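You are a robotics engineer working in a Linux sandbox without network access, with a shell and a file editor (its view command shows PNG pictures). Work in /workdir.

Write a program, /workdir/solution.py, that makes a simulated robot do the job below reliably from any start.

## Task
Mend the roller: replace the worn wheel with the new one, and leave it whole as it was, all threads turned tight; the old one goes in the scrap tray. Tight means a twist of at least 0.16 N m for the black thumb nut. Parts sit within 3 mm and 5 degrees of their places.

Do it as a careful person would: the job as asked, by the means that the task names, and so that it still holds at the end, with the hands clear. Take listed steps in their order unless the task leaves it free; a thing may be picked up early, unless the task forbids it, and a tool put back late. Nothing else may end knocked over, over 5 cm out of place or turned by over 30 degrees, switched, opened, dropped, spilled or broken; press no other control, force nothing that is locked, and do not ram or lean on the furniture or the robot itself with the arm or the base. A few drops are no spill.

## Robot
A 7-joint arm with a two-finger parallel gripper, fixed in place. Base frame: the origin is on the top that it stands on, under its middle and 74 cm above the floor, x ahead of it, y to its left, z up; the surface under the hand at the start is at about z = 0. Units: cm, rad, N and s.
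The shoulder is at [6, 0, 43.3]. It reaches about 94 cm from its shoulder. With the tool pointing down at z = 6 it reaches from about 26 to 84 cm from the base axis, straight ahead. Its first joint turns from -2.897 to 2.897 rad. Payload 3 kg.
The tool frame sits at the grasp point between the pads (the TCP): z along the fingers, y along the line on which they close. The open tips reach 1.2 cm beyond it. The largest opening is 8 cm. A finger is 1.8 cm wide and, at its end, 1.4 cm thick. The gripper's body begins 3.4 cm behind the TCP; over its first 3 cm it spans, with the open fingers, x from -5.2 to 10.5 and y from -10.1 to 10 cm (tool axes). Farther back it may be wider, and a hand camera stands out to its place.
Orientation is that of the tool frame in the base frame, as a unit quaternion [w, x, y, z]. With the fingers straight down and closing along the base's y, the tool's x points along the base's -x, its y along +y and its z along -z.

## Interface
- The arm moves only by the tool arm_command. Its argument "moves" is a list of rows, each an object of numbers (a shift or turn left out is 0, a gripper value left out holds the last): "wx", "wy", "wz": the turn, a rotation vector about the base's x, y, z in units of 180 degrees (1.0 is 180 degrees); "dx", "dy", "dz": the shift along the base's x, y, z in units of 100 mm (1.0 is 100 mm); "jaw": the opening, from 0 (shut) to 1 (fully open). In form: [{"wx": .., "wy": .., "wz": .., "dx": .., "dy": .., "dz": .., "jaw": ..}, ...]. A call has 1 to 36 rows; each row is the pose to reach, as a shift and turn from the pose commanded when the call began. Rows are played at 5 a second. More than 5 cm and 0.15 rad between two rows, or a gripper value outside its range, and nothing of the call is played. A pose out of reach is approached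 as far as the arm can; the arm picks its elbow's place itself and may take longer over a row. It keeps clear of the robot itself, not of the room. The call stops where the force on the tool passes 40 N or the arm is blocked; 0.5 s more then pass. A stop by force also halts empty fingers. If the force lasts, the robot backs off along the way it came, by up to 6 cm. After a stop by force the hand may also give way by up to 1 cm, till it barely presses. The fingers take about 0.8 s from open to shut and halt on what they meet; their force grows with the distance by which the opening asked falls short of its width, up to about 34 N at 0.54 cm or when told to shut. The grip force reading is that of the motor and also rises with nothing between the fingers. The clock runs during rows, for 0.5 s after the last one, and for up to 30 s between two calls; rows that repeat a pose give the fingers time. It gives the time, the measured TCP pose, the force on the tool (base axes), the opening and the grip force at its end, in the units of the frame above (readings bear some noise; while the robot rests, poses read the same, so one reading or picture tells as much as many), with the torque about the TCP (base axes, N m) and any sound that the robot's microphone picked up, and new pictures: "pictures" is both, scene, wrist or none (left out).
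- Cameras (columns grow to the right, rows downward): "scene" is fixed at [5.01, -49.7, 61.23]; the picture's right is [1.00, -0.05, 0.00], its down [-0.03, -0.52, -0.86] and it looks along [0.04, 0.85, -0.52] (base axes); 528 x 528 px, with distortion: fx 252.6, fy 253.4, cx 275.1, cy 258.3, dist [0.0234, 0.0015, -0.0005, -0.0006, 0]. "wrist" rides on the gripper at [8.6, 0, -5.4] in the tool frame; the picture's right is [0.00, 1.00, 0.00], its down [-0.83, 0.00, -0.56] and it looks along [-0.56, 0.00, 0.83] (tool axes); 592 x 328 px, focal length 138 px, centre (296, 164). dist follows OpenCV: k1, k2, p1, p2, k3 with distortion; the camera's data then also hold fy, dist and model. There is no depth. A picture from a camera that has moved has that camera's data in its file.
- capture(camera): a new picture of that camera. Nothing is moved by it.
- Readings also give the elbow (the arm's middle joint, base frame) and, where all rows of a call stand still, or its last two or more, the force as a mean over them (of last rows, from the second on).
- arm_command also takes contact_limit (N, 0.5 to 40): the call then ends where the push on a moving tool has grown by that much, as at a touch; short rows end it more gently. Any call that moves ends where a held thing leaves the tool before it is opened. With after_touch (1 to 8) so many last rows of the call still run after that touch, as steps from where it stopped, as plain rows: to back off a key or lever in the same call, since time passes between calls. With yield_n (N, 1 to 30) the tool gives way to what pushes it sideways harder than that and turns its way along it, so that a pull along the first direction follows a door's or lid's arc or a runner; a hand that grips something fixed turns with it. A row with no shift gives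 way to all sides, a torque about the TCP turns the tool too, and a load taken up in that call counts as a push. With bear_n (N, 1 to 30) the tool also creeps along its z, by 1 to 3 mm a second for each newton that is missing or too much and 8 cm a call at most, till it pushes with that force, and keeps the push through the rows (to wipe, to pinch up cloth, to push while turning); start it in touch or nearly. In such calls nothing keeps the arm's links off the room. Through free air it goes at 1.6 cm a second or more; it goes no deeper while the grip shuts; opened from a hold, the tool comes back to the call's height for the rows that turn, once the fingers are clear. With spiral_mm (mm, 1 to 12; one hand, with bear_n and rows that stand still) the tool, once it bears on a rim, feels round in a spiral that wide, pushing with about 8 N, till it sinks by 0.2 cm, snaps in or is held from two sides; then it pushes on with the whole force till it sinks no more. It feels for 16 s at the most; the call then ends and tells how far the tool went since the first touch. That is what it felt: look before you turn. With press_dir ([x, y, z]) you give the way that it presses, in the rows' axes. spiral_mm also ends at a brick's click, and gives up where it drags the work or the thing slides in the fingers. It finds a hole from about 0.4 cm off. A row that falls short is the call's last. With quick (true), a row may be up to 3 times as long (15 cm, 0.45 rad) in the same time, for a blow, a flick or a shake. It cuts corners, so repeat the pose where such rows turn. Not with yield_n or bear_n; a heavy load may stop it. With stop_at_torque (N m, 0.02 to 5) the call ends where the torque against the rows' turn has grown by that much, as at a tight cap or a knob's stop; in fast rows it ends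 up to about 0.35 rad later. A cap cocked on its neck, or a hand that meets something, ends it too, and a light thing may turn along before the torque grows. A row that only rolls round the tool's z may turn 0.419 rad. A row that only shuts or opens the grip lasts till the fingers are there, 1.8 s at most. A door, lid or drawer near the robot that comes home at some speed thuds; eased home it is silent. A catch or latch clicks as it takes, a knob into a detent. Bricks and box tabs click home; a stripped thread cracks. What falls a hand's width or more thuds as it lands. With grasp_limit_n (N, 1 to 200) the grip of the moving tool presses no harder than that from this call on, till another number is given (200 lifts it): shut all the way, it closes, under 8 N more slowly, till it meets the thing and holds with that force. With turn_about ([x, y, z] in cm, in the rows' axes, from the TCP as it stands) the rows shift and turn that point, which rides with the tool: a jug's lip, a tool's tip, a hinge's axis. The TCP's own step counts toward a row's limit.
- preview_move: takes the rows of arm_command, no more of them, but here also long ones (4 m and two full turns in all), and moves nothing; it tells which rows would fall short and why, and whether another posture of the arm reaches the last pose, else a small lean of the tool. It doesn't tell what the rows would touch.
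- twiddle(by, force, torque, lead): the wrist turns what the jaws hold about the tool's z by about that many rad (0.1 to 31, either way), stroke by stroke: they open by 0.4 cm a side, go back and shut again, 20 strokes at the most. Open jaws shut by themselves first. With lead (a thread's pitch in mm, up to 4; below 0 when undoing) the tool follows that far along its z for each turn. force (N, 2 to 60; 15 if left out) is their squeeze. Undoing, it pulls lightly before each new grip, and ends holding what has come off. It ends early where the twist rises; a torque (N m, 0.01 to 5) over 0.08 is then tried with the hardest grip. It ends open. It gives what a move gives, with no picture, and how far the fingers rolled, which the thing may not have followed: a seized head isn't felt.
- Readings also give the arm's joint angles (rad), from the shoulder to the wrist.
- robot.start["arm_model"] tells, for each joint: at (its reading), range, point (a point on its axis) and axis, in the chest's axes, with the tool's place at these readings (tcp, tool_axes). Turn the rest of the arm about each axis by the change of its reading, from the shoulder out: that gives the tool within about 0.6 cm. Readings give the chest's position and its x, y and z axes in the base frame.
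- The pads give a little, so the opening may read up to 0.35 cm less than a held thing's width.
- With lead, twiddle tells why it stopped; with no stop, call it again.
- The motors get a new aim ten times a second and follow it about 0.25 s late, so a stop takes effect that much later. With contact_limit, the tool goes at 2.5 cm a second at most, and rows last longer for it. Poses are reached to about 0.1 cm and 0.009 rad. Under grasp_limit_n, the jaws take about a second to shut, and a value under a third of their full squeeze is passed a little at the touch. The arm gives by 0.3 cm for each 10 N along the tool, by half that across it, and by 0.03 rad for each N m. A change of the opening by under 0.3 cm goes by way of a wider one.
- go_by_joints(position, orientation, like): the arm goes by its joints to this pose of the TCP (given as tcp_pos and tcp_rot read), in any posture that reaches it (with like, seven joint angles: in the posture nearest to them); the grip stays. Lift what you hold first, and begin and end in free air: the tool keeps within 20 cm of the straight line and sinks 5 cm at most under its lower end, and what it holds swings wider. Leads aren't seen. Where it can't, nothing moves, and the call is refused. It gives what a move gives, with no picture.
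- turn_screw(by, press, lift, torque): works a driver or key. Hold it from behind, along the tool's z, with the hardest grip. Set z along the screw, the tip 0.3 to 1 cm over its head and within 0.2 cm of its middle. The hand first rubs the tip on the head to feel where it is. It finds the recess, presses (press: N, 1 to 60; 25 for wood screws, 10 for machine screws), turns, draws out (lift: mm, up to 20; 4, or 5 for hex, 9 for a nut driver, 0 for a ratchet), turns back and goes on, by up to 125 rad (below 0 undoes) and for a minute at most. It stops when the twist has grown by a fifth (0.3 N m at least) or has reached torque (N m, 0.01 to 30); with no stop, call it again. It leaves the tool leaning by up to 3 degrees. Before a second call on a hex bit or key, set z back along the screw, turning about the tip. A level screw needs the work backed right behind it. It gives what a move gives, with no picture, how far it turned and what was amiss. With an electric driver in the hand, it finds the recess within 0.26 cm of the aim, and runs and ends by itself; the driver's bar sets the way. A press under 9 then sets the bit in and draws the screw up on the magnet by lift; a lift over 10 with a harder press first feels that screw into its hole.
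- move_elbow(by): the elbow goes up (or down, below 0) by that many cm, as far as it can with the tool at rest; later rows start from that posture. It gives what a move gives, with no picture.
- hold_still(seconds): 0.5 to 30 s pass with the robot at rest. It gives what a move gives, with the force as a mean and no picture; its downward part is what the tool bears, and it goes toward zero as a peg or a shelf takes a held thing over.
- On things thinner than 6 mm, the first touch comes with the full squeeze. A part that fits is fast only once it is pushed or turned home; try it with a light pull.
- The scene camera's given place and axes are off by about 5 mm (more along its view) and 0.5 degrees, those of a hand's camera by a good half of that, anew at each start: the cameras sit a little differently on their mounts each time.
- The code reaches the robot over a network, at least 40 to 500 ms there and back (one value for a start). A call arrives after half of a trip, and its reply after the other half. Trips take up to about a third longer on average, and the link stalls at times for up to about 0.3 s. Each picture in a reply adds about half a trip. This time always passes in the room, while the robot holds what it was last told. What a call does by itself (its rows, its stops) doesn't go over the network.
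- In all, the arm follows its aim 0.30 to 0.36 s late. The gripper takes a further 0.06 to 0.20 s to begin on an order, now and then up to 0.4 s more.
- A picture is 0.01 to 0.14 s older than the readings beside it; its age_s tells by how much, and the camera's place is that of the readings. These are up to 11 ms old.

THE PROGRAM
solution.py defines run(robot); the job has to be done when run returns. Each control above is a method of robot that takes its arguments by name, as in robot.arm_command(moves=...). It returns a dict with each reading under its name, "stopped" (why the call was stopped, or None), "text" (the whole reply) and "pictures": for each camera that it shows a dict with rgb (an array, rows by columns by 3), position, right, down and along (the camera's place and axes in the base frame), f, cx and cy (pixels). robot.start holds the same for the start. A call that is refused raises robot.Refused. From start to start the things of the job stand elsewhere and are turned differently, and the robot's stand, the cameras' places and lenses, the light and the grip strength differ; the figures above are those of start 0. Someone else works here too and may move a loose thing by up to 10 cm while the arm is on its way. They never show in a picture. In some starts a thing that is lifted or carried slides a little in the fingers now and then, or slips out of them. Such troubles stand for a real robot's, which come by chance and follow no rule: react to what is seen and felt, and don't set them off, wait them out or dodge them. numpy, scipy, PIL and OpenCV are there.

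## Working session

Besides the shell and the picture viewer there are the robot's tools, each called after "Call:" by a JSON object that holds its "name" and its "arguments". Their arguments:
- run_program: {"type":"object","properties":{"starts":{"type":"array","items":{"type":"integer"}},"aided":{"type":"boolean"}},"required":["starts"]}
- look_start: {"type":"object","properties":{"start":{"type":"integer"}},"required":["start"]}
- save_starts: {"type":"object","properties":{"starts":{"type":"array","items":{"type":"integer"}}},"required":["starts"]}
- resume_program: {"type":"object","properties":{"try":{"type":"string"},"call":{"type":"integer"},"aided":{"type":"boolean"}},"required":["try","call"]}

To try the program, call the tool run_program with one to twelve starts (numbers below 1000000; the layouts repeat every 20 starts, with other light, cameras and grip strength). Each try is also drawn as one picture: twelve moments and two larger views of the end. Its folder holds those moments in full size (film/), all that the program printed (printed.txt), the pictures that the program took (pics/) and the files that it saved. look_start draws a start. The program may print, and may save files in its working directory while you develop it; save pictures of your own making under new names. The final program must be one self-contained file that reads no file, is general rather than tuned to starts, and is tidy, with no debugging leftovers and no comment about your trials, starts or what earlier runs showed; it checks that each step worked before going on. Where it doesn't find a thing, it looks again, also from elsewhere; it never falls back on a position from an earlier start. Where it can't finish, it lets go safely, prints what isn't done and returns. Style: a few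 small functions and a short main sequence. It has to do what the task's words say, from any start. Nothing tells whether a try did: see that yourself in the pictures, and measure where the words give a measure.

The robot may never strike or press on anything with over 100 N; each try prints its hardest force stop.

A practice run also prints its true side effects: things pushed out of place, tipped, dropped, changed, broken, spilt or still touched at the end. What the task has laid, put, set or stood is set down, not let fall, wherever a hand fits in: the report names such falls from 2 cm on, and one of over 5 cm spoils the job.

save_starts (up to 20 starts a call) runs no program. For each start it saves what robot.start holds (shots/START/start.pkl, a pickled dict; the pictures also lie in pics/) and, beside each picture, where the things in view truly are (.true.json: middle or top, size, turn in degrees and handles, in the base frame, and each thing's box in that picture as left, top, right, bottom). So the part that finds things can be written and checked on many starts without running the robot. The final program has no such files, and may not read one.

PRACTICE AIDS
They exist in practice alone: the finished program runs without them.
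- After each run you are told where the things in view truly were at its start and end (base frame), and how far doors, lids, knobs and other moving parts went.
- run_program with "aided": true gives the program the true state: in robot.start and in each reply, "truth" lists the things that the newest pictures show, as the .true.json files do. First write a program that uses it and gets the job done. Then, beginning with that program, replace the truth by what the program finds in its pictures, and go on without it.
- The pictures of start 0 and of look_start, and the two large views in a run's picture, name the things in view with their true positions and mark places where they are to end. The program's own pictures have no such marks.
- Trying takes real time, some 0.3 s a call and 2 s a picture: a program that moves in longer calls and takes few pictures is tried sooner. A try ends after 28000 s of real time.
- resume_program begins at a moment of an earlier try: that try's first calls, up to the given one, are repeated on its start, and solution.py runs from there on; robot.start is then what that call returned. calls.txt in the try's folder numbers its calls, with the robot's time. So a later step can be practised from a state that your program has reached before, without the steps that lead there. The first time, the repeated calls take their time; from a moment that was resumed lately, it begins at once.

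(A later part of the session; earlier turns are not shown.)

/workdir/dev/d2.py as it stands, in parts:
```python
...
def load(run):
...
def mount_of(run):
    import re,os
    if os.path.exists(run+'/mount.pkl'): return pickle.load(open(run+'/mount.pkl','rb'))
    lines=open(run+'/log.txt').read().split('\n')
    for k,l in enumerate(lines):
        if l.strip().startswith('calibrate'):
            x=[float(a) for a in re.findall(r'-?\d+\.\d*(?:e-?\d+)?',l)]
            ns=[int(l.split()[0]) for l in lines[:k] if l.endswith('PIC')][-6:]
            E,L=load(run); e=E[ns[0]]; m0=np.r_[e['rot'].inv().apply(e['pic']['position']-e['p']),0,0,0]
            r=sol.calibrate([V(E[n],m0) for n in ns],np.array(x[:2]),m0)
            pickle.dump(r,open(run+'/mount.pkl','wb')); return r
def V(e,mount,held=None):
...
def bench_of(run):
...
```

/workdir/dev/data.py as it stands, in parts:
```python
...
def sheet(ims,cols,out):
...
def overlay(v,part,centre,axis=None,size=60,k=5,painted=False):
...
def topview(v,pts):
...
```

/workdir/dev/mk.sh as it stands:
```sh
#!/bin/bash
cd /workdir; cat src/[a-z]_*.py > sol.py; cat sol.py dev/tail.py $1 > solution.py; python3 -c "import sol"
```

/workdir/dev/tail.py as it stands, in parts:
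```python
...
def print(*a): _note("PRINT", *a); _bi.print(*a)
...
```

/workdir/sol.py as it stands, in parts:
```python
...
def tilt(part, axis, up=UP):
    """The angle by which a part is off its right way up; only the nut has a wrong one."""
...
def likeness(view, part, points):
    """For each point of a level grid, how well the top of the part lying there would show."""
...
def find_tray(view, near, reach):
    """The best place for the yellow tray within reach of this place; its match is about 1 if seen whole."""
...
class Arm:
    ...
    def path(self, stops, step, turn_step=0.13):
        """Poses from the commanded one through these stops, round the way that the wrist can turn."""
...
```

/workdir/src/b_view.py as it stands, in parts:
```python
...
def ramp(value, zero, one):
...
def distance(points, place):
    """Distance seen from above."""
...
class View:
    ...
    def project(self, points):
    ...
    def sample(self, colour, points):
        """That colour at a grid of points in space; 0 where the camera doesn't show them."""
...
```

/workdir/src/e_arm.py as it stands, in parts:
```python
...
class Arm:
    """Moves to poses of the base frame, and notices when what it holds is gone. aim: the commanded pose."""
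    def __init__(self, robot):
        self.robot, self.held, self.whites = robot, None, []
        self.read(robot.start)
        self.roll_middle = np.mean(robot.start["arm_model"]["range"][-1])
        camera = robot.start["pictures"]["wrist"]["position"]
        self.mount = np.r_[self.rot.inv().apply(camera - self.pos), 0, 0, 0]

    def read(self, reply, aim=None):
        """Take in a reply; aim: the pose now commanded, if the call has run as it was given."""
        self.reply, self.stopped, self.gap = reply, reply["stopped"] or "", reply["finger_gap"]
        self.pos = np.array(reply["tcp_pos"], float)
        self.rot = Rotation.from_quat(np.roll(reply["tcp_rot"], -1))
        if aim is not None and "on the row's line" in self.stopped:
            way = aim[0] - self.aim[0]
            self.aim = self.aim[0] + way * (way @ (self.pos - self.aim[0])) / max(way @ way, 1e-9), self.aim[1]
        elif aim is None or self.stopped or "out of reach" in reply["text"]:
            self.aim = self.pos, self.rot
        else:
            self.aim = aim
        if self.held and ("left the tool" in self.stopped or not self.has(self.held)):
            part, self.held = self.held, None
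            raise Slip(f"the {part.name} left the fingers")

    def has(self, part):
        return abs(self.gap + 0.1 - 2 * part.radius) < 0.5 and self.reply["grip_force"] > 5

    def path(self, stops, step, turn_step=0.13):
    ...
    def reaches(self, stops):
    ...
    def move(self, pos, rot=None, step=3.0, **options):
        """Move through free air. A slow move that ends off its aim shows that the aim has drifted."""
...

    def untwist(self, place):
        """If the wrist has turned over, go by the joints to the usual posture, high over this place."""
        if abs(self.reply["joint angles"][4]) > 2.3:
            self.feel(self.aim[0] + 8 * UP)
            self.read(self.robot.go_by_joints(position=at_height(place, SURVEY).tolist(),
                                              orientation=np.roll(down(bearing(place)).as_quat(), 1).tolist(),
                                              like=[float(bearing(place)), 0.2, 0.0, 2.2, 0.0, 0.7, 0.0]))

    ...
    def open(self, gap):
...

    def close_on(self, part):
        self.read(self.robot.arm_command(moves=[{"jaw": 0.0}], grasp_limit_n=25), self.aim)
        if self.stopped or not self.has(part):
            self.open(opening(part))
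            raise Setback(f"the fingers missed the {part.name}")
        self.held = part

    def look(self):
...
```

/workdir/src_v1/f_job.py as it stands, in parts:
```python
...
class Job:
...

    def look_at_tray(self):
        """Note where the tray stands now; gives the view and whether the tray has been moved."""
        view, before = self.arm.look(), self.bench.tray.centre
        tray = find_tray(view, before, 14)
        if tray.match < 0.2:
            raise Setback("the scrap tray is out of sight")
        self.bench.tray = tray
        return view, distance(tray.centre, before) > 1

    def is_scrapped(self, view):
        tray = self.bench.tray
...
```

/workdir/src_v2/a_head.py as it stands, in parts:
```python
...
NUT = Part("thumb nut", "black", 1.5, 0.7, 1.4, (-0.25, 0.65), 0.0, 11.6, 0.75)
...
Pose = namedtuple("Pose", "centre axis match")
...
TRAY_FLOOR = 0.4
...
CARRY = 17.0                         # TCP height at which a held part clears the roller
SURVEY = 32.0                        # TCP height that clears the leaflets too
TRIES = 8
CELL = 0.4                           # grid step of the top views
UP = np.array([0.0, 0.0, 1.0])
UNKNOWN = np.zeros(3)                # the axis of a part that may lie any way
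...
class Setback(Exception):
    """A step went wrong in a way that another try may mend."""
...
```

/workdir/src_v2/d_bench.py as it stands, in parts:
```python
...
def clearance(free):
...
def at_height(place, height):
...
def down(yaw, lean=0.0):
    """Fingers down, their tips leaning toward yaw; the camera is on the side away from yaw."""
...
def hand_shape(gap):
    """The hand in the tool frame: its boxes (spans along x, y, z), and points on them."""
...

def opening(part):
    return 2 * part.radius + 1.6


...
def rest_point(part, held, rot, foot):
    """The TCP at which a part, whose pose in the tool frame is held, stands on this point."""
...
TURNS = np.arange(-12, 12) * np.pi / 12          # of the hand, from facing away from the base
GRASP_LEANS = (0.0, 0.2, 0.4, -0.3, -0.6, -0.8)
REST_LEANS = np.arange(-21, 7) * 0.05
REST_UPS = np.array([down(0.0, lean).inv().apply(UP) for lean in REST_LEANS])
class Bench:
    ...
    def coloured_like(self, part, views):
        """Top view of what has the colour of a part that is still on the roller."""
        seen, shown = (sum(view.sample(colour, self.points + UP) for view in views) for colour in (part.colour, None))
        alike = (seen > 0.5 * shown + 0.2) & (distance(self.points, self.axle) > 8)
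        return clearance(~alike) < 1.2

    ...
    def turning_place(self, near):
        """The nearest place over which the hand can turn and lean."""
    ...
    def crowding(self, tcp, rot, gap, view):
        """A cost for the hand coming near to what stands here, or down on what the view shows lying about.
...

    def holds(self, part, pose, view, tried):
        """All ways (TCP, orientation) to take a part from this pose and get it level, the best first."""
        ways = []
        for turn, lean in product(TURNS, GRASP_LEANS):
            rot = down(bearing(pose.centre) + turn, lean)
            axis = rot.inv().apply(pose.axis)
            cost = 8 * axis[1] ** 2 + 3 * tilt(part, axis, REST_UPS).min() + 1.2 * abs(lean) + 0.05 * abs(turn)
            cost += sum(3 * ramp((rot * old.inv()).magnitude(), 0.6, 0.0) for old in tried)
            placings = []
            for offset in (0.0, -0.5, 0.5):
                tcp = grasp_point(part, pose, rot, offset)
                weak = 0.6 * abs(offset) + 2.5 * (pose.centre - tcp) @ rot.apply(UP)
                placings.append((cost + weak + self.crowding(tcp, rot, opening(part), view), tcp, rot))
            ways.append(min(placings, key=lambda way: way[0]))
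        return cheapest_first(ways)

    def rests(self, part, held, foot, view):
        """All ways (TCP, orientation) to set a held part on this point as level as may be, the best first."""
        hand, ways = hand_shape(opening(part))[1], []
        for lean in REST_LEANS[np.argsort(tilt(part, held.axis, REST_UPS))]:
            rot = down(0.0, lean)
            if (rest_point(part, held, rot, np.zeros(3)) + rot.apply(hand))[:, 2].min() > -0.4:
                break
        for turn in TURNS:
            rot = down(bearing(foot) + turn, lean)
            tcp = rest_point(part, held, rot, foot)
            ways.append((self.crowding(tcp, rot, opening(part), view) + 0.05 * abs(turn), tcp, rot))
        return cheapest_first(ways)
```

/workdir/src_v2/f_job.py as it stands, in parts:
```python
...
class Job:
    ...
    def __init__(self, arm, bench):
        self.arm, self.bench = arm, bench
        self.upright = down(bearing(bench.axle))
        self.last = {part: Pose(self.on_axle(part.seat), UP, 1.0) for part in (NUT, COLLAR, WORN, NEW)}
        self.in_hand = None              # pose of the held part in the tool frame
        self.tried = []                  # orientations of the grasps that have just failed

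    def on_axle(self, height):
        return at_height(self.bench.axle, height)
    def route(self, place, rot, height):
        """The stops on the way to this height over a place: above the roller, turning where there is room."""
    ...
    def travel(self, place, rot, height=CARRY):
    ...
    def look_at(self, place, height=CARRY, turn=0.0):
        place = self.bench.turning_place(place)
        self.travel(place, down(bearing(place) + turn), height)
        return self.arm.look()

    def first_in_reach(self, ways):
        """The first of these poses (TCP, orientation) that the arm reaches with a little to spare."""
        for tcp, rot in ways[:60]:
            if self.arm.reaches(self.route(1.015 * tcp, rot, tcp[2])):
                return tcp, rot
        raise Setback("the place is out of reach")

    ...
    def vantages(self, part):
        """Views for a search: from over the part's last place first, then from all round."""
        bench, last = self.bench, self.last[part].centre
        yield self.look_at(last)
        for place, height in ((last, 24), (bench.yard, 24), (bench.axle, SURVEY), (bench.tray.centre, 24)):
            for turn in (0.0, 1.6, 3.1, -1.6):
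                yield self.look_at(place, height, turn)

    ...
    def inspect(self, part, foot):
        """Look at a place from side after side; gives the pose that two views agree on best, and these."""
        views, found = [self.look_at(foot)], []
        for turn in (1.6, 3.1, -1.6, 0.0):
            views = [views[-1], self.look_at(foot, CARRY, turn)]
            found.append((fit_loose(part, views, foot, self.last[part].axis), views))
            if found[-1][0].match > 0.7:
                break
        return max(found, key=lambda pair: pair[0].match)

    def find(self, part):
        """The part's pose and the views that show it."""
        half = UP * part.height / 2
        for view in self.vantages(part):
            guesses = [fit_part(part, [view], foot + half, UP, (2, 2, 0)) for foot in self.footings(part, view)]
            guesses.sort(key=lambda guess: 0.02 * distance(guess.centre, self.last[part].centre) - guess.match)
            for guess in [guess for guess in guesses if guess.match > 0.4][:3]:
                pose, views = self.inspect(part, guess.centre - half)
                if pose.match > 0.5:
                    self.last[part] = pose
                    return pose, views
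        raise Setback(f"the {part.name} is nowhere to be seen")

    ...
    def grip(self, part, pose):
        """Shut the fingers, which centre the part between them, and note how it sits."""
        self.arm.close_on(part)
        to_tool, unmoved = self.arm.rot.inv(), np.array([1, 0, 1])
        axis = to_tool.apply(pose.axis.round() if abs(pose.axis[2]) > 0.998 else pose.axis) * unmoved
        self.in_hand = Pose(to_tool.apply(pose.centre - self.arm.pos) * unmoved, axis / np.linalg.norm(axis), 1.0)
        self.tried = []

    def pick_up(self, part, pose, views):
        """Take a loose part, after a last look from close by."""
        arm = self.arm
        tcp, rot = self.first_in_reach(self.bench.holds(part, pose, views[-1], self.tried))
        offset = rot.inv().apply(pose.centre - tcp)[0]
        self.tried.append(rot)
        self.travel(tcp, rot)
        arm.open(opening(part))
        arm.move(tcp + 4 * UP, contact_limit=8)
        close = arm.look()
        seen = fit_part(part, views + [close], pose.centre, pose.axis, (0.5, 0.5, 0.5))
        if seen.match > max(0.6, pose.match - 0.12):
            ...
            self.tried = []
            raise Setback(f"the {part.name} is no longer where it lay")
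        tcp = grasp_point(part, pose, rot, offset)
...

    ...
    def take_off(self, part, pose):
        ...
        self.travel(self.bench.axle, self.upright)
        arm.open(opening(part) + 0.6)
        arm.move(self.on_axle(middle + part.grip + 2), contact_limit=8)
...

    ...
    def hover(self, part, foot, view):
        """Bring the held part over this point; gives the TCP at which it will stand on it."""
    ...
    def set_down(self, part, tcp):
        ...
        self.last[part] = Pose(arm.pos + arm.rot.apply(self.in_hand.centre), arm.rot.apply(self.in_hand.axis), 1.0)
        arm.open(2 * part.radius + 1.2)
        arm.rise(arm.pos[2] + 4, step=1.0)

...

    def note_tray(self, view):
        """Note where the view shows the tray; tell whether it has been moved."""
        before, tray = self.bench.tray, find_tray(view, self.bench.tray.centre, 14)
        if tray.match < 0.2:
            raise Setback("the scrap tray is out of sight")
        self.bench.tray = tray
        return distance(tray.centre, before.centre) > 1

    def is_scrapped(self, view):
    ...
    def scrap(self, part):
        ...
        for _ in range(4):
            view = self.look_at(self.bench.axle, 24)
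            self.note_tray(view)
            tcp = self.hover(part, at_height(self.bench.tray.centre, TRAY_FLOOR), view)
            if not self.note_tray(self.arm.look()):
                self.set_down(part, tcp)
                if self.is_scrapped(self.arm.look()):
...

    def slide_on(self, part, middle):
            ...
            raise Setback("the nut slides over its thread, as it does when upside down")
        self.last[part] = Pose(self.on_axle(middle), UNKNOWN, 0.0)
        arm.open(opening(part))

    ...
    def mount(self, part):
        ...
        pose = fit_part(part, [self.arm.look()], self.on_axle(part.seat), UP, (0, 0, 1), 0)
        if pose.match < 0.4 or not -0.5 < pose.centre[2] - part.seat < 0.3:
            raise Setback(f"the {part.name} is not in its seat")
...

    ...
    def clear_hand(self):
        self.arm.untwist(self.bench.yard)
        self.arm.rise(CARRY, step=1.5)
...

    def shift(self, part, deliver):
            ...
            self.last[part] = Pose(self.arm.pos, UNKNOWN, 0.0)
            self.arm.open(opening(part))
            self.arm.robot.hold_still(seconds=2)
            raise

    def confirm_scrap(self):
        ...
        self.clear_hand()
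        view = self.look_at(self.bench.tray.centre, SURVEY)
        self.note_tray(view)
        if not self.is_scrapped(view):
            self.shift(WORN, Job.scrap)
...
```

```bash
cd /workdir && python3 - <<'EOF'
def sub(p, pairs):
    s=open(p).read()
    for a,b in pairs:
        assert s.count(a)==1,(p,a,s.count(a))
        s=s.replace(a,b)
    open(p,'w').write(s)
sub('src/d_bench.py',[
('''def opening(part):
    return 2 * part.radius + 1.6
''','''def by_faces(axis):
    """Whether the fingers close on the faces of a part, not on its rim; axis: in the tool frame."""
    return abs(axis[1]) > 0.7


def width(part, axis=UP):
    return part.height if by_faces(axis) else 2 * part.radius
'''),
('''    def holds(self, part, pose, view, tried):''','''    def holds(self, part, pose, view):'''),
('''            cost = 8 * axis[1] ** 2 + 3 * tilt(part, axis, REST_UPS).min() + 1.2 * abs(lean) + 0.05 * abs(turn)
            cost += sum(3 * ramp((rot * old.inv()).magnitude(), 0.6, 0.0) for old in tried)
''','''            askew = min(axis[1] ** 2, 1 - axis[1] ** 2)
            cost = 8 * askew + 3 * tilt(part, axis, REST_UPS).min() + 1.2 * abs(lean) + 0.05 * abs(turn)
'''),
('''self.crowding(tcp, rot, opening(part), view), tcp, rot))
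            ways''','''self.crowding(tcp, rot, width(part, axis) + PLAY, view), tcp, rot))
            ways'''),
('''        hand, ways = hand_shape(opening(part))[1], []
        for lean in REST_LEANS[np.argsort(tilt(part, held.axis, REST_UPS))]:
            rot = down(0.0, lean)
            if (rest_point(part, held, rot, np.zeros(3)) + rot.apply(hand))[:, 2].min() > -0.4:
''','''        gap, ways = width(part, held.axis) + PLAY, []
        for lean in REST_LEANS[np.argsort(tilt(part, held.axis, REST_UPS) + 0.1 * abs(REST_LEANS))]:
            rot = down(0.0, lean)
            if (rest_point(part, held, rot, np.zeros(3)) + rot.apply(hand_shape(gap)[1]))[:, 2].min() > -0.4:
'''),
('''self.crowding(tcp, rot, opening(part), view) + 0.05''','''self.crowding(tcp, rot, gap, view) + 0.05'''),
])
sub('src/a_head.py',[
('''TRIES = 8
''','''PLAY = 1.6                           # how much wider than a part the fingers open
TRIES = 8
''')])
sub('src/e_arm.py',[
('''self.robot, self.held, self.whites = robot, None, []''','''self.robot, self.held, self.held_width, self.whites = robot, None, 0.0, []'''),
('''not self.has(self.held)):''','''not self.grips(self.held_width)):'''),
('''    def has(self, part):
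        return abs(self.gap + 0.1 - 2 * part.radius) < 0.5 and self.reply["grip_force"] > 5
''','''    def grips(self, span):
        return abs(self.gap + 0.1 - span) < 0.5 and self.reply["grip_force"] > 5
'''),
('''    def untwist(self, place):
        """If the wrist has turned over, go by the joints to the usual posture, high over this place."""
        if abs(self.reply["joint angles"][4]) > 2.3:
''','''    def straighten(self, place):
        """Raise an elbow that has sunk aside; turn back a wrist that has turned over, high over this place."""
        if abs(self.reply["joint angles"][2]) > 0.6:
            self.read(self.robot.move_elbow(by=30), self.aim)
        if abs(self.reply["joint angles"][4]) > 2.3:
'''),
('''    def close_on(self, part):
        self.read(self.robot.arm_command(moves=[{"jaw": 0.0}], grasp_limit_n=25), self.aim)
        if self.stopped or not self.has(part):
            self.open(opening(part))
            raise Setback(f"the fingers missed the {part.name}")
        self.held = part
''','''    def close_on(self, part, span):
        self.read(self.robot.arm_command(moves=[{"jaw": 0.0}], grasp_limit_n=25), self.aim)
        if self.stopped or not self.grips(span):
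            self.open(max(span, self.gap) + PLAY)
            raise Setback(f"the fingers missed the {part.name}")
        self.held, self.held_width = part, span
'''),
])
sub('src/f_job.py',[
('''        self.tried = []                  # orientations of the grasps that have just failed''','''        self.tried = []                  # poses of the hand at which taking or putting has just failed'''),
('''        place = self.bench.turning_place(place)
        self.travel(''','''        place = self.bench.turning_place(place)
        self.arm.straighten(self.bench.yard)
        self.travel('''),
('''        """The first of these poses (TCP, orientation) that the arm reaches with a little to spare."""
        for tcp, rot in ways[:60]:
            if self.arm.reaches(self.route(1.015 * tcp, rot, tcp[2])):
                return tcp, rot
        raise''','''        """The first untried one of these poses (TCP, orientation) in reach, with some to spare if that can be."""
        for old_tcp, old_rot in self.tried:
            ways = [(tcp, rot) for tcp, rot in ways
                    if distance(tcp, old_tcp) > 2 or (rot * old_rot.inv()).magnitude() > 0.3]
        for spare, (tcp, rot) in product((0.02, 0.0), ways[:50]):
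            nearer, farther = (1 - spare) * tcp - 20 * spare * UP, (1 + spare) * tcp
            if self.arm.reaches(self.route(tcp, rot, tcp[2]) + [(nearer, rot), (farther, rot)]):
                self.tried.append((tcp, rot))
                return tcp, rot
        raise'''),
('''                if pose.match > 0.5:
                    self.last''','''                if pose.match > 0.5 and abs(pose.centre[2] - guess.centre[2]) < 3.6:
                    self.last'''),
('''        self.arm.close_on(part)
        to_tool, unmoved = self.arm.rot.inv(), np.array([1, 0, 1])
        axis = to_tool.apply(pose.axis.round() if abs(pose.axis[2]) > 0.998 else pose.axis) * unmoved
        self.in_hand''','''        to_tool, unmoved = self.arm.rot.inv(), np.array([1, 0, 1])
        axis = to_tool.apply(pose.axis.round() if abs(pose.axis[2]) > 0.998 else pose.axis)
        axis *= 1 - unmoved if by_faces(axis) else unmoved
        self.arm.close_on(part, width(part, axis))
        self.in_hand'''),
('''self.bench.holds(part, pose, views[-1], self.tried))''','''self.bench.holds(part, pose, views[-1]))'''),
('''        self.tried.append(rot)
        self.travel(tcp, rot)
        arm.open(opening(part))
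''','''        self.travel(tcp, rot)
        arm.open(width(part, rot.inv().apply(pose.axis)) + PLAY)
'''),
('''            self.tried = []
            raise Setback(f"the {part.name} is no longer''','''            raise Setback(f"the {part.name} is no longer'''),
('''arm.open(opening(part) + 0.6)''','''arm.open(width(part) + PLAY + 0.6)'''),
('''        arm.open(2 * part.radius + 1.2)
''','''        self.tried = []
        arm.open(arm.held_width + 1.2)
'''),
('''    def note_tray(self, view):
        """Note where the view shows the tray; tell whether it has been moved."""
        before, tray = self.bench.tray, find_tray(view, self.bench.tray.centre, 14)
        if tray.match < 0.2:
            raise Setback("the scrap tray is out of sight")
        self.bench.tray = tray
        return distance(tray.centre, before.centre) > 1
''','''    def look_at_tray(self):
        """A view that shows the tray, whose place is noted anew."""
        for height, turn in product((CARRY, SURVEY), QUARTERS):
            view = self.look_at(self.bench.tray.centre, height, turn)
            tray = find_tray(view, self.bench.tray.centre, 14)
            if tray.match > 0.4:
                self.bench.tray = tray
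                return view
        raise Setback("the scrap tray is out of sight")
'''),
('''            view = self.look_at(self.bench.axle, 24)
            self.note_tray(view)
            tcp = self.hover(part, at_height(self.bench.tray.centre, TRAY_FLOOR), view)
            if not self.note_tray(self.arm.look()):
''','''            view = self.look_at_tray()
            middle = at_height(self.bench.tray.centre, TRAY_FLOOR)
            tcp = self.hover(part, middle, view)
            if distance(find_tray(self.arm.look(), middle, 14).centre, middle) < 1.2:
'''),
('''        self.last[part] = Pose(self.on_axle(middle), UNKNOWN, 0.0)
        arm.open(opening(part))''','''        self.last[part] = Pose(self.on_axle(middle), UNKNOWN, 0.0)
        arm.open(width(part) + PLAY)'''),
('''not -0.5 < pose.centre[2] - part.seat < 0.3:''','''abs(pose.centre[2] - part.seat) > (0.3 if part == NUT else 0.5):'''),
('''self.arm.untwist(self.bench.yard)''','''self.arm.straighten(self.bench.yard)'''),
('''            self.arm.open(opening(part))
            self.arm.robot''','''            self.arm.open(width(part) + PLAY)
            self.arm.robot'''),
('''        view = self.look_at(self.bench.tray.centre, SURVEY)
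        self.note_tray(view)
        if not self.is_scrapped(view):''','''        if not self.is_scrapped(self.look_at_tray()):'''),
('''            for turn in (0.0, 1.6, 3.1, -1.6):
                yield''','''            for turn in QUARTERS:
                yield'''),
('''        for turn in (1.6, 3.1, -1.6, 0.0):''','''        for turn in np.roll(QUARTERS, -1):'''),
])
sub('src/d_bench.py',[('''GRASP_LEANS =''','''QUARTERS = (0.0, 1.6, 3.1, -1.6)
GRASP_LEANS =''')])
EOF
grep -n "opening(" src/*.py; cat > dev/x6.py <<'EOF'

def _run(robot):
    arm = Arm.__new__(Arm); arm.robot, arm.held, arm.whites = robot, None, []
    arm.read(robot.hold_still(seconds=0.5)); arm.roll_middle = -0.785
    print(arm.pos, arm.reply["joint angles"], arm.reply["elbow"])
    arm.straighten(np.array([16., 43.]))
    print(arm.pos, arm.reply["joint angles"], arm.reply["elbow"], arm.reply["text"][:200])
    arm.move(np.array([32, 50, 20.]), down(1.0 + 3.1))
    print(arm.pos, arm.reply["joint angles"], arm.reply["elbow"])
EOF
dev/mk.sh dev/x6.py; sed -n 220,232p runs/013_start12/calls.txt | cut -c1-150
```

```text
220 577.4 s arm_command
221 577.6 s capture
222 579.0 s preview_move
223 579.3 s preview_move
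224 579.5 s preview_move
225 581.1 s arm_command
226 582.4 s arm_command
227 583.4 s arm_command
228 584.4 s arm_command
229 585.4 s arm_command
230 586.5 s arm_command
231 587.5 s arm_command
232 588.5 s arm_command
```

Call:
{"name": "resume_program", "arguments": {"try": "runs/013_start12", "call": 225, "aided": true}}

```text
start 12: the program ran to its end; ended at 593 s after 5 calls; force stops 0; side effects: none; picture: runs/022_start12/film.png
truly, at the start (base frame, cm): new wheel middle [20.8, 68.3, 2.1], turned -3.0 degrees; black thumb nut middle [32.8, 53.0, 11.6], turned -90.0 degrees; worn wheel middle [32.8, 53.0, 8.3], turned -90.0 degrees; scrap tray top [37.8, 38.0, 0.4], turned -90.0 degrees; scrap tray middle [37.8, 38.0, 1.5], turned -90.0 degrees; roller parts board middle [19.5, 66.5, 1.0], turned -59.0 degrees; brass terminal block middle [23.3, 23.5, 0.5], turned -87.0 degrees; brass terminal block middle [23.3, 18.5, 0.5], turned -92.0 degrees; bypass diode middle [33.3, 20.6, 1.5], turned -90.0 degrees; roller leaflet middle [56.2, 45.1, 13.3], turned -89.0 degrees; bypass diode middle [33.3, 16.0, 1.5], turned 90.0 degrees; brass terminal block middle [23.3, 13.5, 0.5], turned -90.0 degrees
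truly, at the end (base frame, cm): new wheel middle [20.8, 68.3, 2.1], turned -3.0 degrees; brass collar middle [32.8, 53.0, 10.2], turned -91.0 degrees; black thumb nut middle [16.3, 43.6, 0.7], turned 106.0 degrees; worn wheel middle [32.8, 53.0, 8.3], turned -90.0 degrees; scrap tray top [37.8, 38.0, 0.4], turned -90.0 degrees; scrap tray middle [37.8, 38.0, 1.5], turned -90.0 degrees; roller leaflet middle [56.2, 45.1, 13.3], turned -89.0 degrees; roller parts board middle [19.5, 66.5, 1.0], turned -59.0 degrees; brass terminal block middle [23.3, 23.5, 0.5], turned -87.0 degrees; bypass diode middle [33.3, 20.6, 1.5], turned -90.0 degrees; brass terminal block middle [23.3, 18.5, 0.5], turned -92.0 degrees; bypass diode middle [33.3, 16.0, 1.5], turned 90.0 degrees; white breather vent middle [38.6, 16.0, 1.5], turned -90.0 degrees; diode board middle [35.8, 16.0, 0.6], turned -90.0 degrees; brass terminal block middle [23.3, 13.5, 0.5], turned -90.0 degrees; bypass diode middle [33.3, 11.4, 1.5], turned -90.0 degrees
[33.93 48.23 16.96] [1.517, 0.824, -0.534, 1.641, -2.854, -0.569, -2.463] [11.72, 27.75, 59.37]
[15.99 42.99 32.02] [1.274, -0.148, 0.07, 2.557, 0.017, 0.73, 0.115] [6.37, 3.79, 75.56] clock: 586.3
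tcp_pos: [15.99, 42.99, 32.02]
tcp_rot: [0.0, -0.571, 0.821, 0.001]
wrist_force: [0.2, 0.5, -0.6]
ft_torque: [-0.03, 0.01, -0.02]
finger_gap: 3.76
grip_force: 0.0
joint angles: [1.274, -0
[32.03 50.05 20.11] [0.913, 0.419, 0.173, 2.168, -0.134, 0.564, -2.915] [17.15, 16.84, 69.01]
```

Call:
{"name": "resume_program", "arguments": {"try": "runs/021_start12", "call": 290, "aided": true}}

```text
start 12: the program ran to its end; ended at 663 s after 4 calls; force stops 0; side effects: none; picture: runs/023_start12/film.png
truly, at the start (base frame, cm): new wheel middle [20.8, 68.3, 2.1], turned -3.0 degrees; black thumb nut middle [32.8, 53.0, 11.6], turned -90.0 degrees; worn wheel middle [32.8, 53.0, 8.3], turned -90.0 degrees; scrap tray top [37.8, 38.0, 0.4], turned -90.0 degrees; scrap tray middle [37.8, 38.0, 1.5], turned -90.0 degrees; roller parts board middle [19.5, 66.5, 1.0], turned -59.0 degrees; brass terminal block middle [23.3, 23.5, 0.5], turned -87.0 degrees; brass terminal block middle [23.3, 18.5, 0.5], turned -92.0 degrees; bypass diode middle [33.3, 20.6, 1.5], turned -90.0 degrees; roller leaflet middle [56.2, 45.1, 13.3], turned -89.0 degrees; bypass diode middle [33.3, 16.0, 1.5], turned 90.0 degrees; brass terminal block middle [23.3, 13.5, 0.5], turned -90.0 degrees
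truly, at the end (base frame, cm): new wheel middle [20.8, 68.3, 2.1], turned -3.0 degrees; brass collar middle [32.8, 53.0, 10.2], turned -90.0 degrees; black thumb nut middle [19.3, 60.6, 0.9], turned -165.0 degrees; worn wheel middle [32.8, 53.0, 8.3], turned -90.0 degrees; scrap tray top [37.8, 38.0, 0.4], turned -90.0 degrees; scrap tray middle [37.8, 38.0, 1.5], turned -90.0 degrees; roller leaflet middle [56.2, 45.1, 13.3], turned -89.0 degrees; roller parts board middle [19.5, 66.5, 1.0], turned -59.0 degrees; brass terminal block middle [23.3, 23.5, 0.5], turned -87.0 degrees; bypass diode middle [33.3, 20.6, 1.5], turned -90.0 degrees; brass terminal block middle [23.3, 18.5, 0.5], turned -92.0 degrees; bypass diode middle [33.3, 16.0, 1.5], turned 90.0 degrees; white breather vent middle [38.6, 16.0, 1.5], turned -90.0 degrees; diode board middle [35.8, 16.0, 0.6], turned -90.0 degrees; brass terminal block middle [23.3, 13.5, 0.5], turned -90.0 degrees; bypass diode middle [33.3, 11.4, 1.5], turned -90.0 degrees
[19.48 30.07 16.85] [-0.688, 1.339, 1.379, 2.793, -1.676, 1.281, 1.093] [35.46, -13.6, 49.24]
[19.47 30.02 16.85] [-0.124, 0.201, 1.054, 2.876, -0.808, 0.23, 0.71] [17.09, 6.07, 73.64] clock: 656.0
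tcp_pos: [19.47, 30.02, 16.85]
tcp_rot: [0.001, -0.481, 0.877, 0.004]
wrist_force: [0.6, -0.3, 0.7]
ft_torque: [0.0, -0.01, 0.0]
finger_gap: 4.57
grip_force: 0.0
joint angles: [-0.124, 0.
[31.97 50.   20.07] [-0.04, 0.967, 1.194, 2.079, -1.145, 1.005, -2.3] [33.85, 6.44, 58.81]
```

```bash
cd /workdir && grep -E "HOOK|loose" runs/021_start12/log.txt | cut -c1-150 | head -20; python3 - <<'EOF'
import sys; sys.path.insert(0,'dev')
from d2 import *
b,E,L,m=bench_of('runs/021_start12')
p=np.array([19.3,60.6,0.9]); ims=[]
i=np.unravel_index(sol.distance(b.points,p).argmin(),b.room.shape)
print('room',b.room[i],'alike',b.look_alikes[sol.NUT][i])
for n,e in E.items():
    if 'vantages' in e['where'] and len(ims)<24:
        v=V(e,m); u=v.project(p)
        tops=b.points+sol.UP*1.6
        print(n,e['p'],u.round(),sol.likeness(v,sol.NUT,tops)[i[0]-4:i[0]+5,i[1]-4:i[1]+5].max().round(2))
        ims+=[overlay(v,sol.NUT,p,None,70,3,painted=pp) for pp in (False,True)]
sheet(ims,8,'v/a.png')
EOF
```

```text
HOOK dropped thumb nut at [29.65 52.21] lean -0.94 -> ([-20.1, 47.4, -73.3], 180) axle [32.79 53.01]
    loose thumb nut 2 [20.81 68.33  3.22] tilt 0 match 0.49
    loose thumb nut 2 [20.2  68.43  2.07] tilt 90 match 0.00
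    loose thumb nut 2 [19.52 69.01  1.3 ] tilt 90 match 0.00
    loose thumb nut 2 [20.76 68.96  1.57] tilt 90 match 0.00
    loose thumb nut 2 [10.29  9.4   2.41] tilt 90 match 0.00
    loose thumb nut 2 [12.13 10.5   4.78] tilt 90 match 0.85
    loose thumb nut 2 [ 9.69 22.05  1.44] tilt 90 match 0.00
    loose thumb nut 2 [ 8.68 21.11  1.23] tilt 90 match 0.00
    loose thumb nut 2 [ 9.99 22.14  1.3 ] tilt 90 match 0.00
    loose thumb nut 2 [ 9.69 22.33  1.23] tilt 90 match 0.00
    loose thumb nut 2 [30.69 52.25  1.63] tilt 90 match 0.00
    loose thumb nut 2 [31.1  51.26  1.52] tilt 90 match 0.00
    loose thumb nut 2 [31.68 51.08  1.3 ] tilt 90 match 0.00
    loose thumb nut 2 [30.74 53.59  1.47] tilt 90 match 0.00
    loose thumb nut 2 [11.02 21.36  1.25] tilt 90 match 0.00
    loose thumb nut 2 [ 9.65 20.56  1.18] tilt 90 match 0.00
    loose thumb nut 2 [10.78 20.73  1.36] tilt 90 match 0.00
    loose thumb nut 2 [10.84 21.73  1.19] tilt 90 match 0.00
    loose thumb nut 2 [ 9.18 21.95  1.61] tilt 90 match 0.00
room 27.0 alike True
41 [29.6  52.16 17.01] [371. 147.] 0.12
43 [29.56 52.34 24.  ] [356. 131.] 0.1
45 [29.62 52.18 24.03] [286. 172.] 0.12
47 [29.58 52.17 23.95] [229. 113.] 0.04
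63 [29.6  52.37 24.01] [307.  37.] 0.03
133 [28.29 22.26 16.98] [449. 203.] 0.3
158 [28.63 22.29 23.98] [427. 182.] 0.24
254 [19.57 30.07 17.13] [358. 224.] 0.0
268 [19.6  30.38 24.09] [349. 203.] 0.11
290 [19.58 30.2  16.97] [358. 224.] 0.0
312 [19.62 30.15 17.18] [359. 223.] 0.0
327 [19.49 30.2  17.01] [358. 225.] 0.0
```

View /workdir/v/a.png

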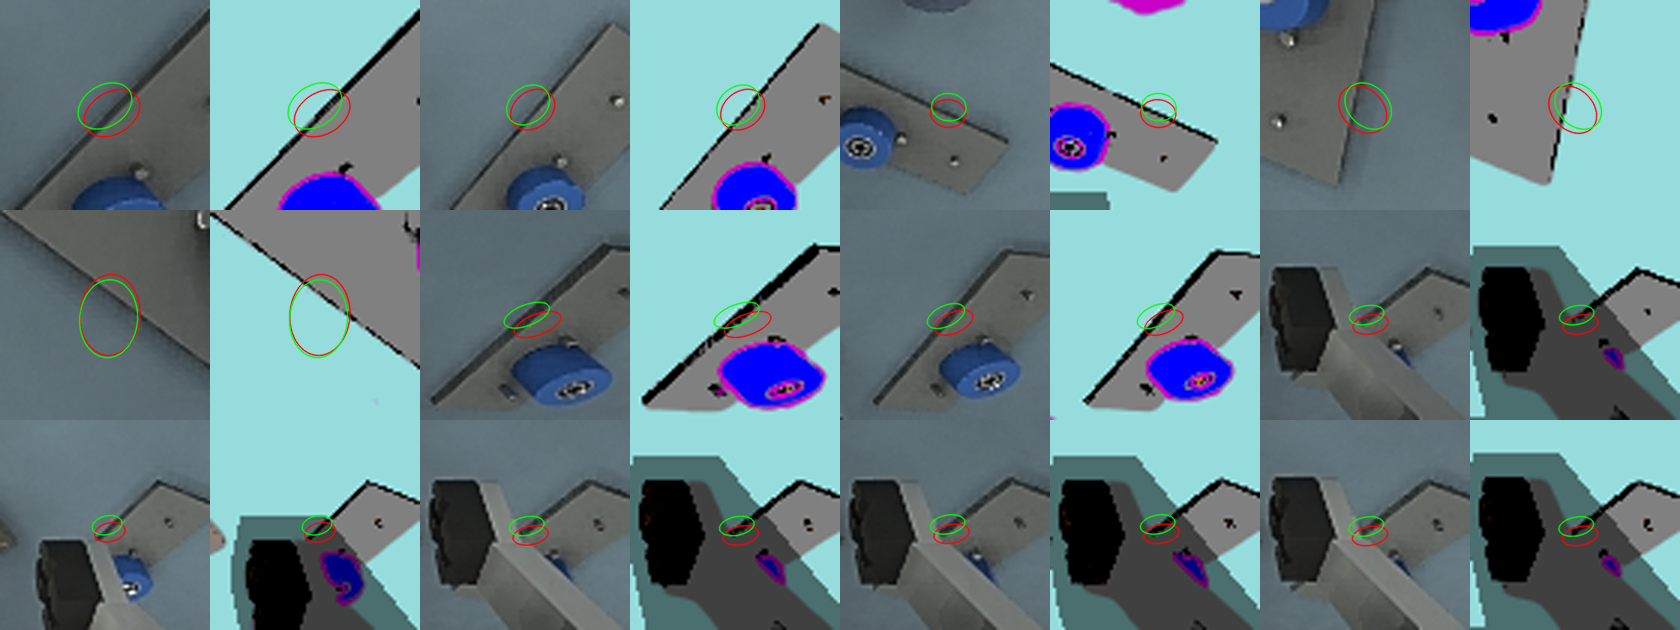

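```bash
cd /workdir && cat > dev/t23.py <<'EOF'
import sys; sys.path.insert(0,'dev')
from d2 import *
ims=[]
for run in sys.argv[1:]:
    E,L=load(run); ax,m=mount_of(run)
    lines=open(run+'/log.txt').read().split('\n'); k=[i for i,l in enumerate(lines) if l.strip().startswith('calibrate')][0]
    vs=[V(E[int(l.split()[0])],m) for l in lines[:k] if l.endswith('PIC')]
    b=bench_of(run)[0]
    top=np.ma.median(np.ma.array([topview(v,b.points) for v in vs],mask=[np.repeat(v.sample(None,b.points)[...,None]<.9,3,2) for v in vs]),0).filled(0).astype('u1')
    o=top.copy()
    for part,c in ((sol.NUT,(255,0,0)),(sol.COLLAR,(0,255,0)),(sol.WORN,(255,0,255))):
        if part!=sol.WORN: o[b.look_alikes[part]]=c
    o[b.room<0.3]//=3
    ims+=[cv2.resize(x,None,fx=1.7,fy=1.7,interpolation=cv2.INTER_NEAREST) for x in (top,o)]
sheet(ims,4,'v/a.png')
EOF
python3 dev/t23.py runs/019_start{0,12,14,16,17,7}
```

```text
(no output)
```

View /workdir/v/a.png

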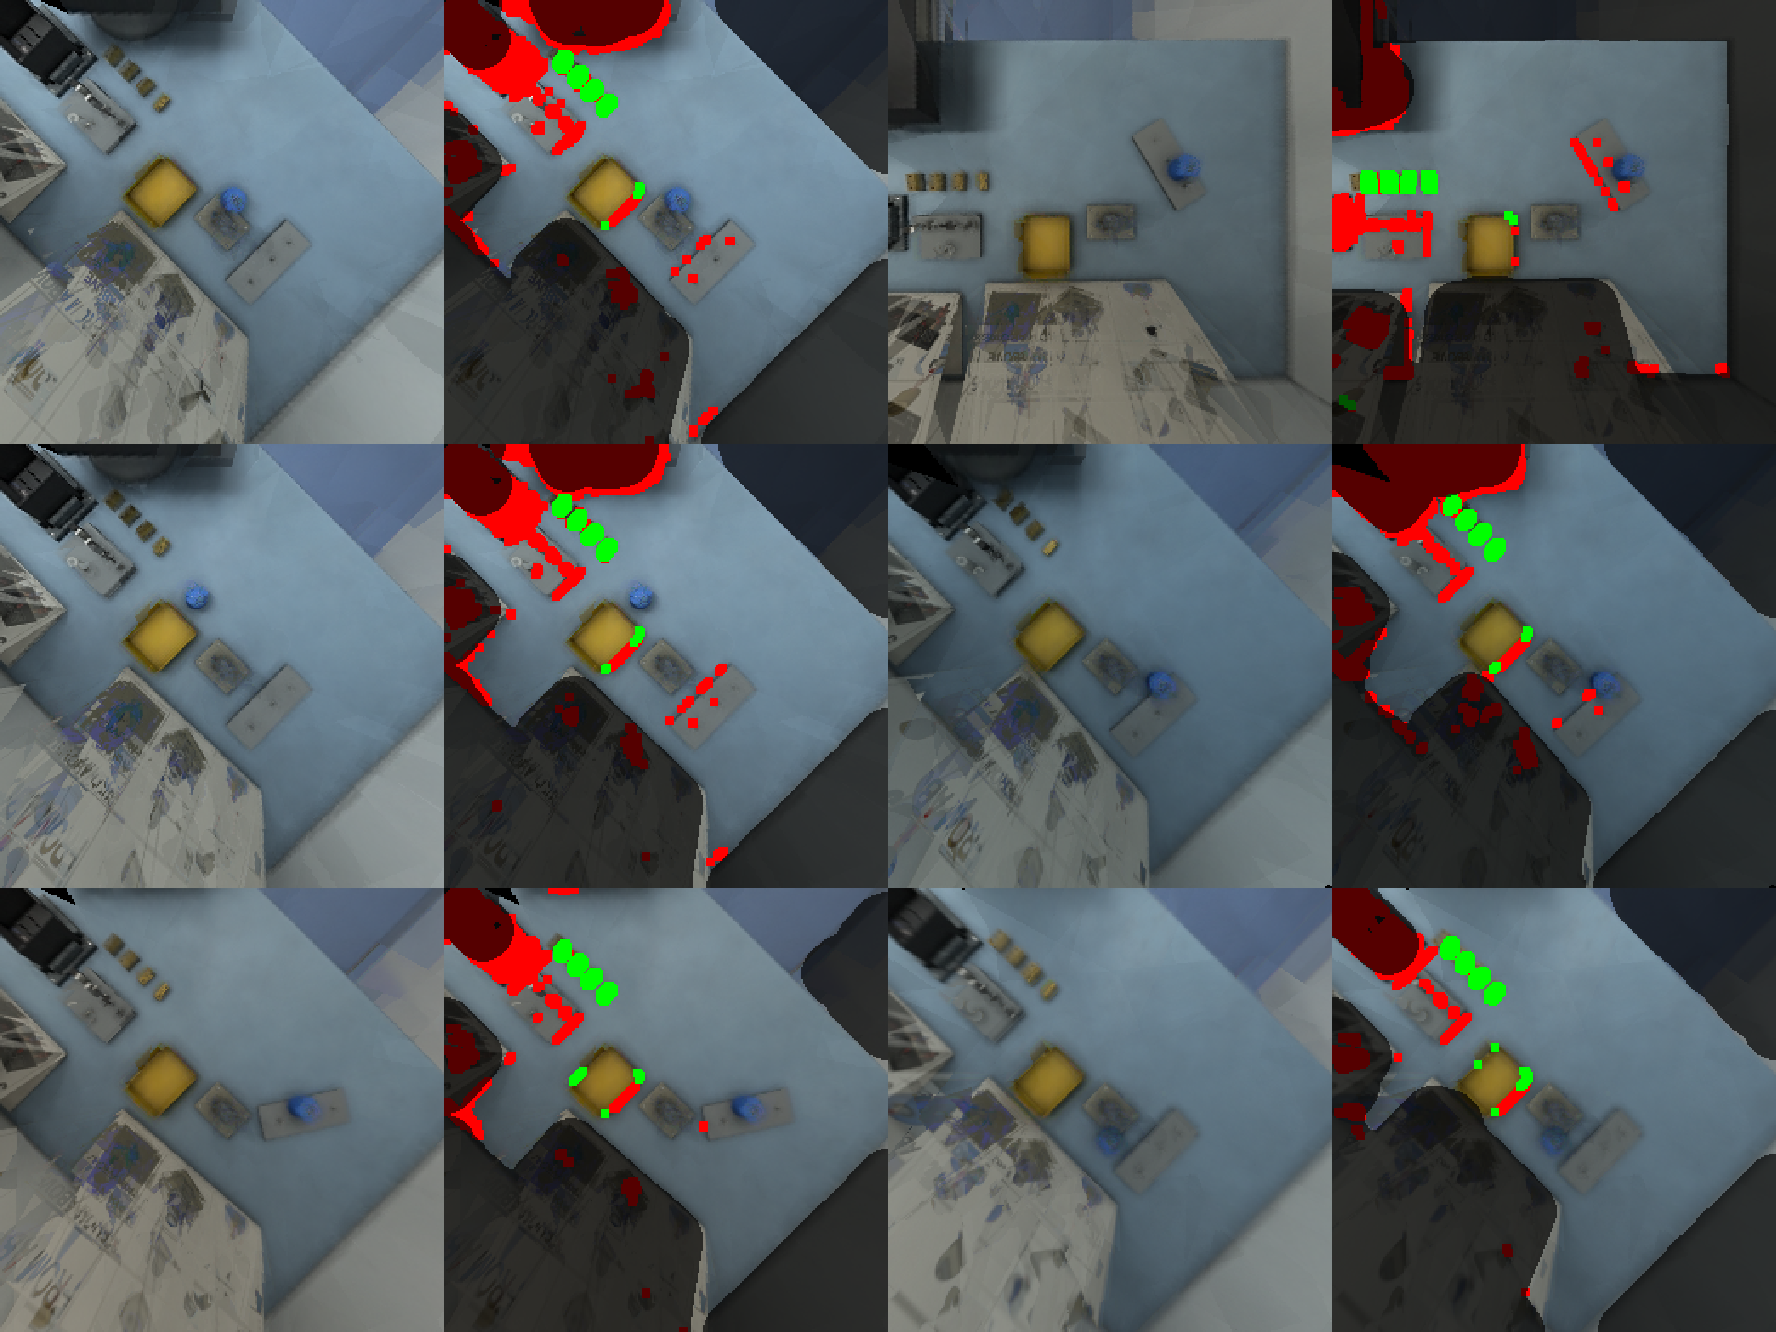

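```bash
cd /workdir && python3 - <<'EOF'
p='src/d_bench.py'; s=open(p).read()
a='''        """Top view of what has the colour of a part that is still on the roller."""'''
b='''        """Top view of what has the colour of a part that is still on the roller, thin edges aside."""'''
assert a in s; s=s.replace(a,b)
a='''        return clearance(~alike) < 1.2'''
b='''        return clearance(clearance(alike) < 0.7) < 1.7'''
assert a in s; s=s.replace(a,b)
open(p,'w').write(s)
EOF
dev/mk.sh; python3 dev/t23.py runs/019_start{0,12,14,16,17,7}
```

```text
(no output)
```

View /workdir/v/a.png

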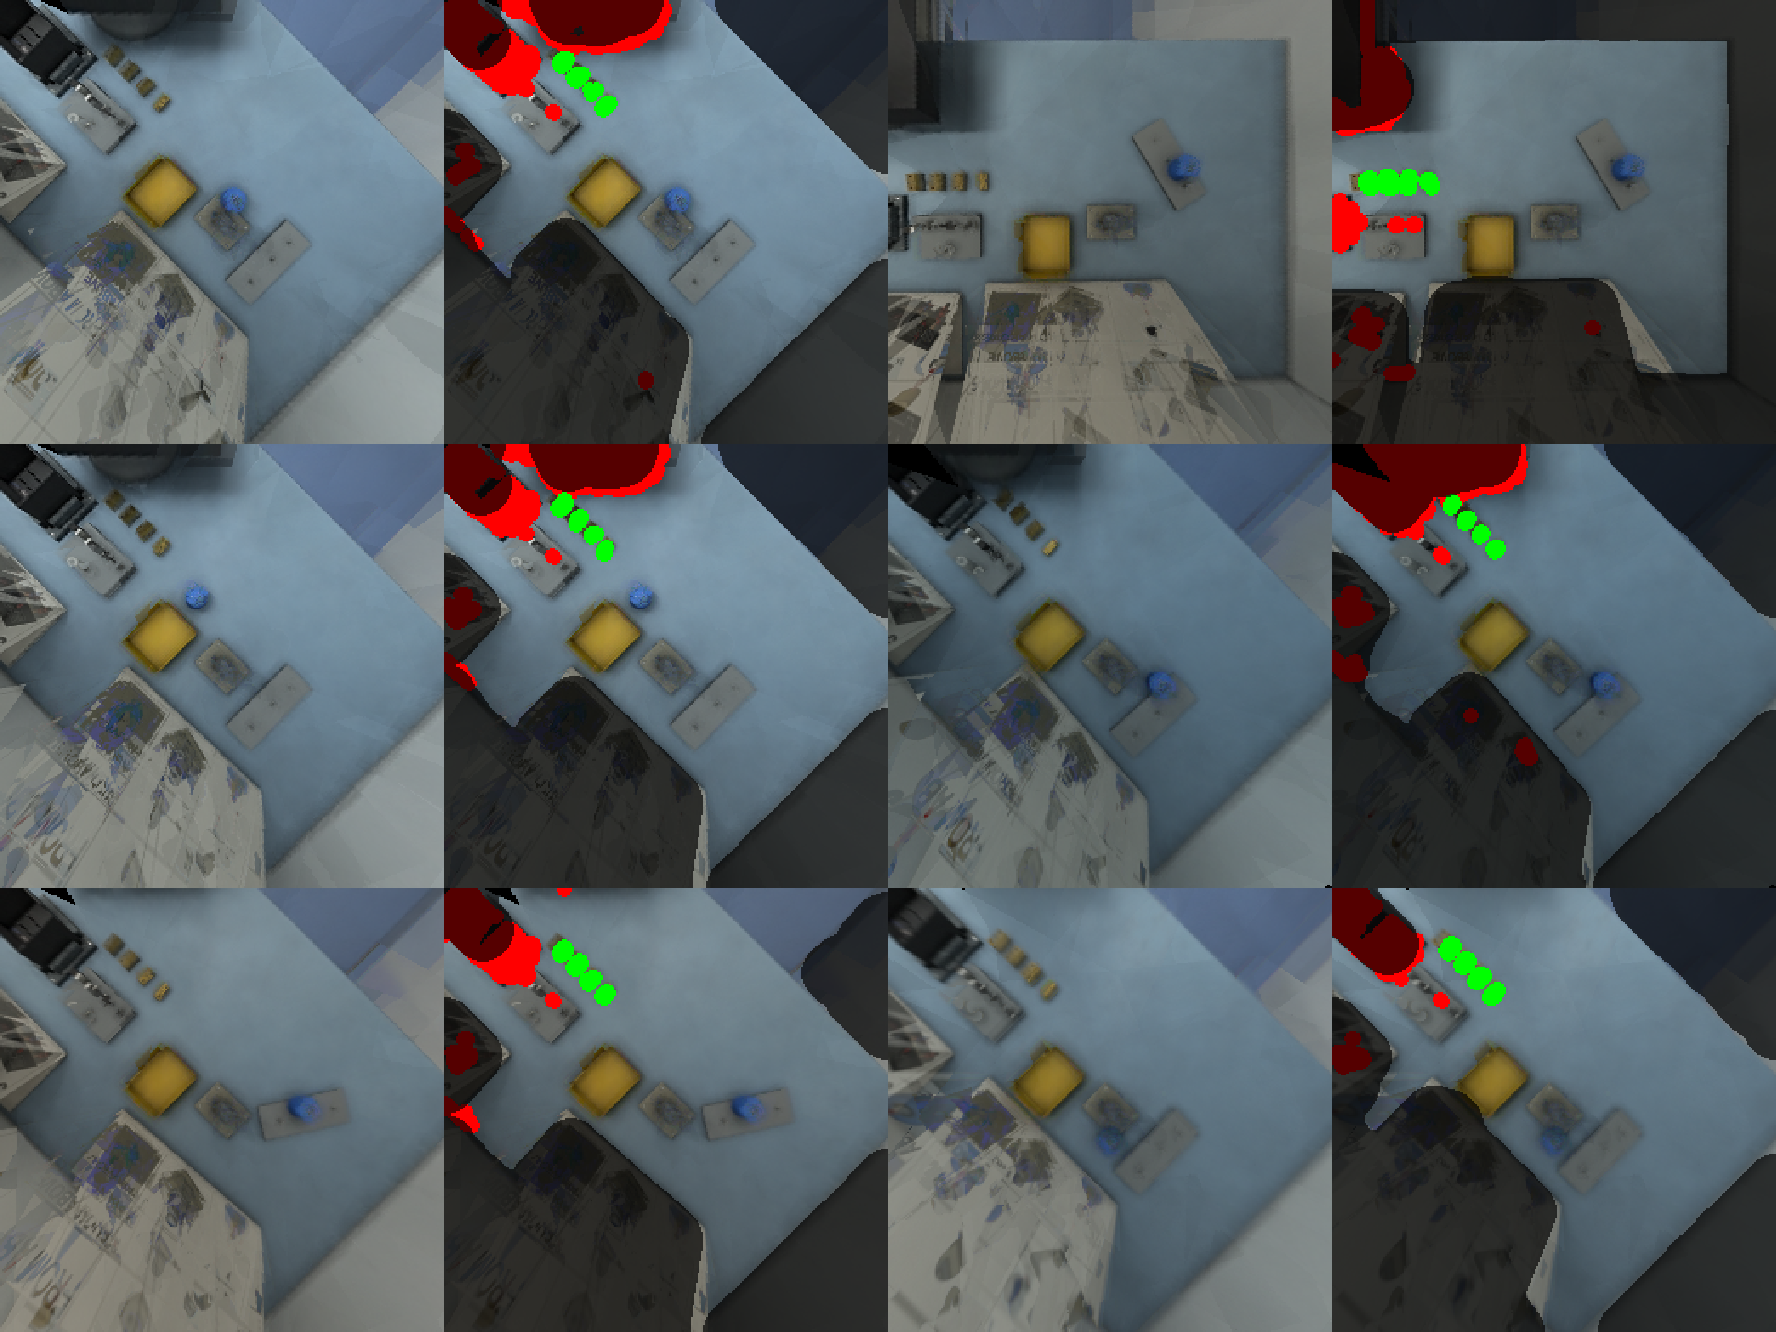

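```bash
cd /workdir && python3 - <<'EOF'
p='src/f_job.py'; s=open(p).read()
for a,b in [('''        """The part's pose and the views that show it."""''','''        """The part's pose and the views that show it. The longer the search, the poorer a match will do."""'''),
('''        for view in self.vantages(part):
            guesses''','''        for looks, view in enumerate(self.vantages(part)):
            guesses'''),
('''if pose.match > 0.5 and abs(''','''if pose.match > max(0.5, 0.65 - 0.03 * looks) and abs(''')]:
    assert a in s; s=s.replace(a,b)
open(p,'w').write(s)
EOF
dev/mk.sh
```

```text
(no output)
```

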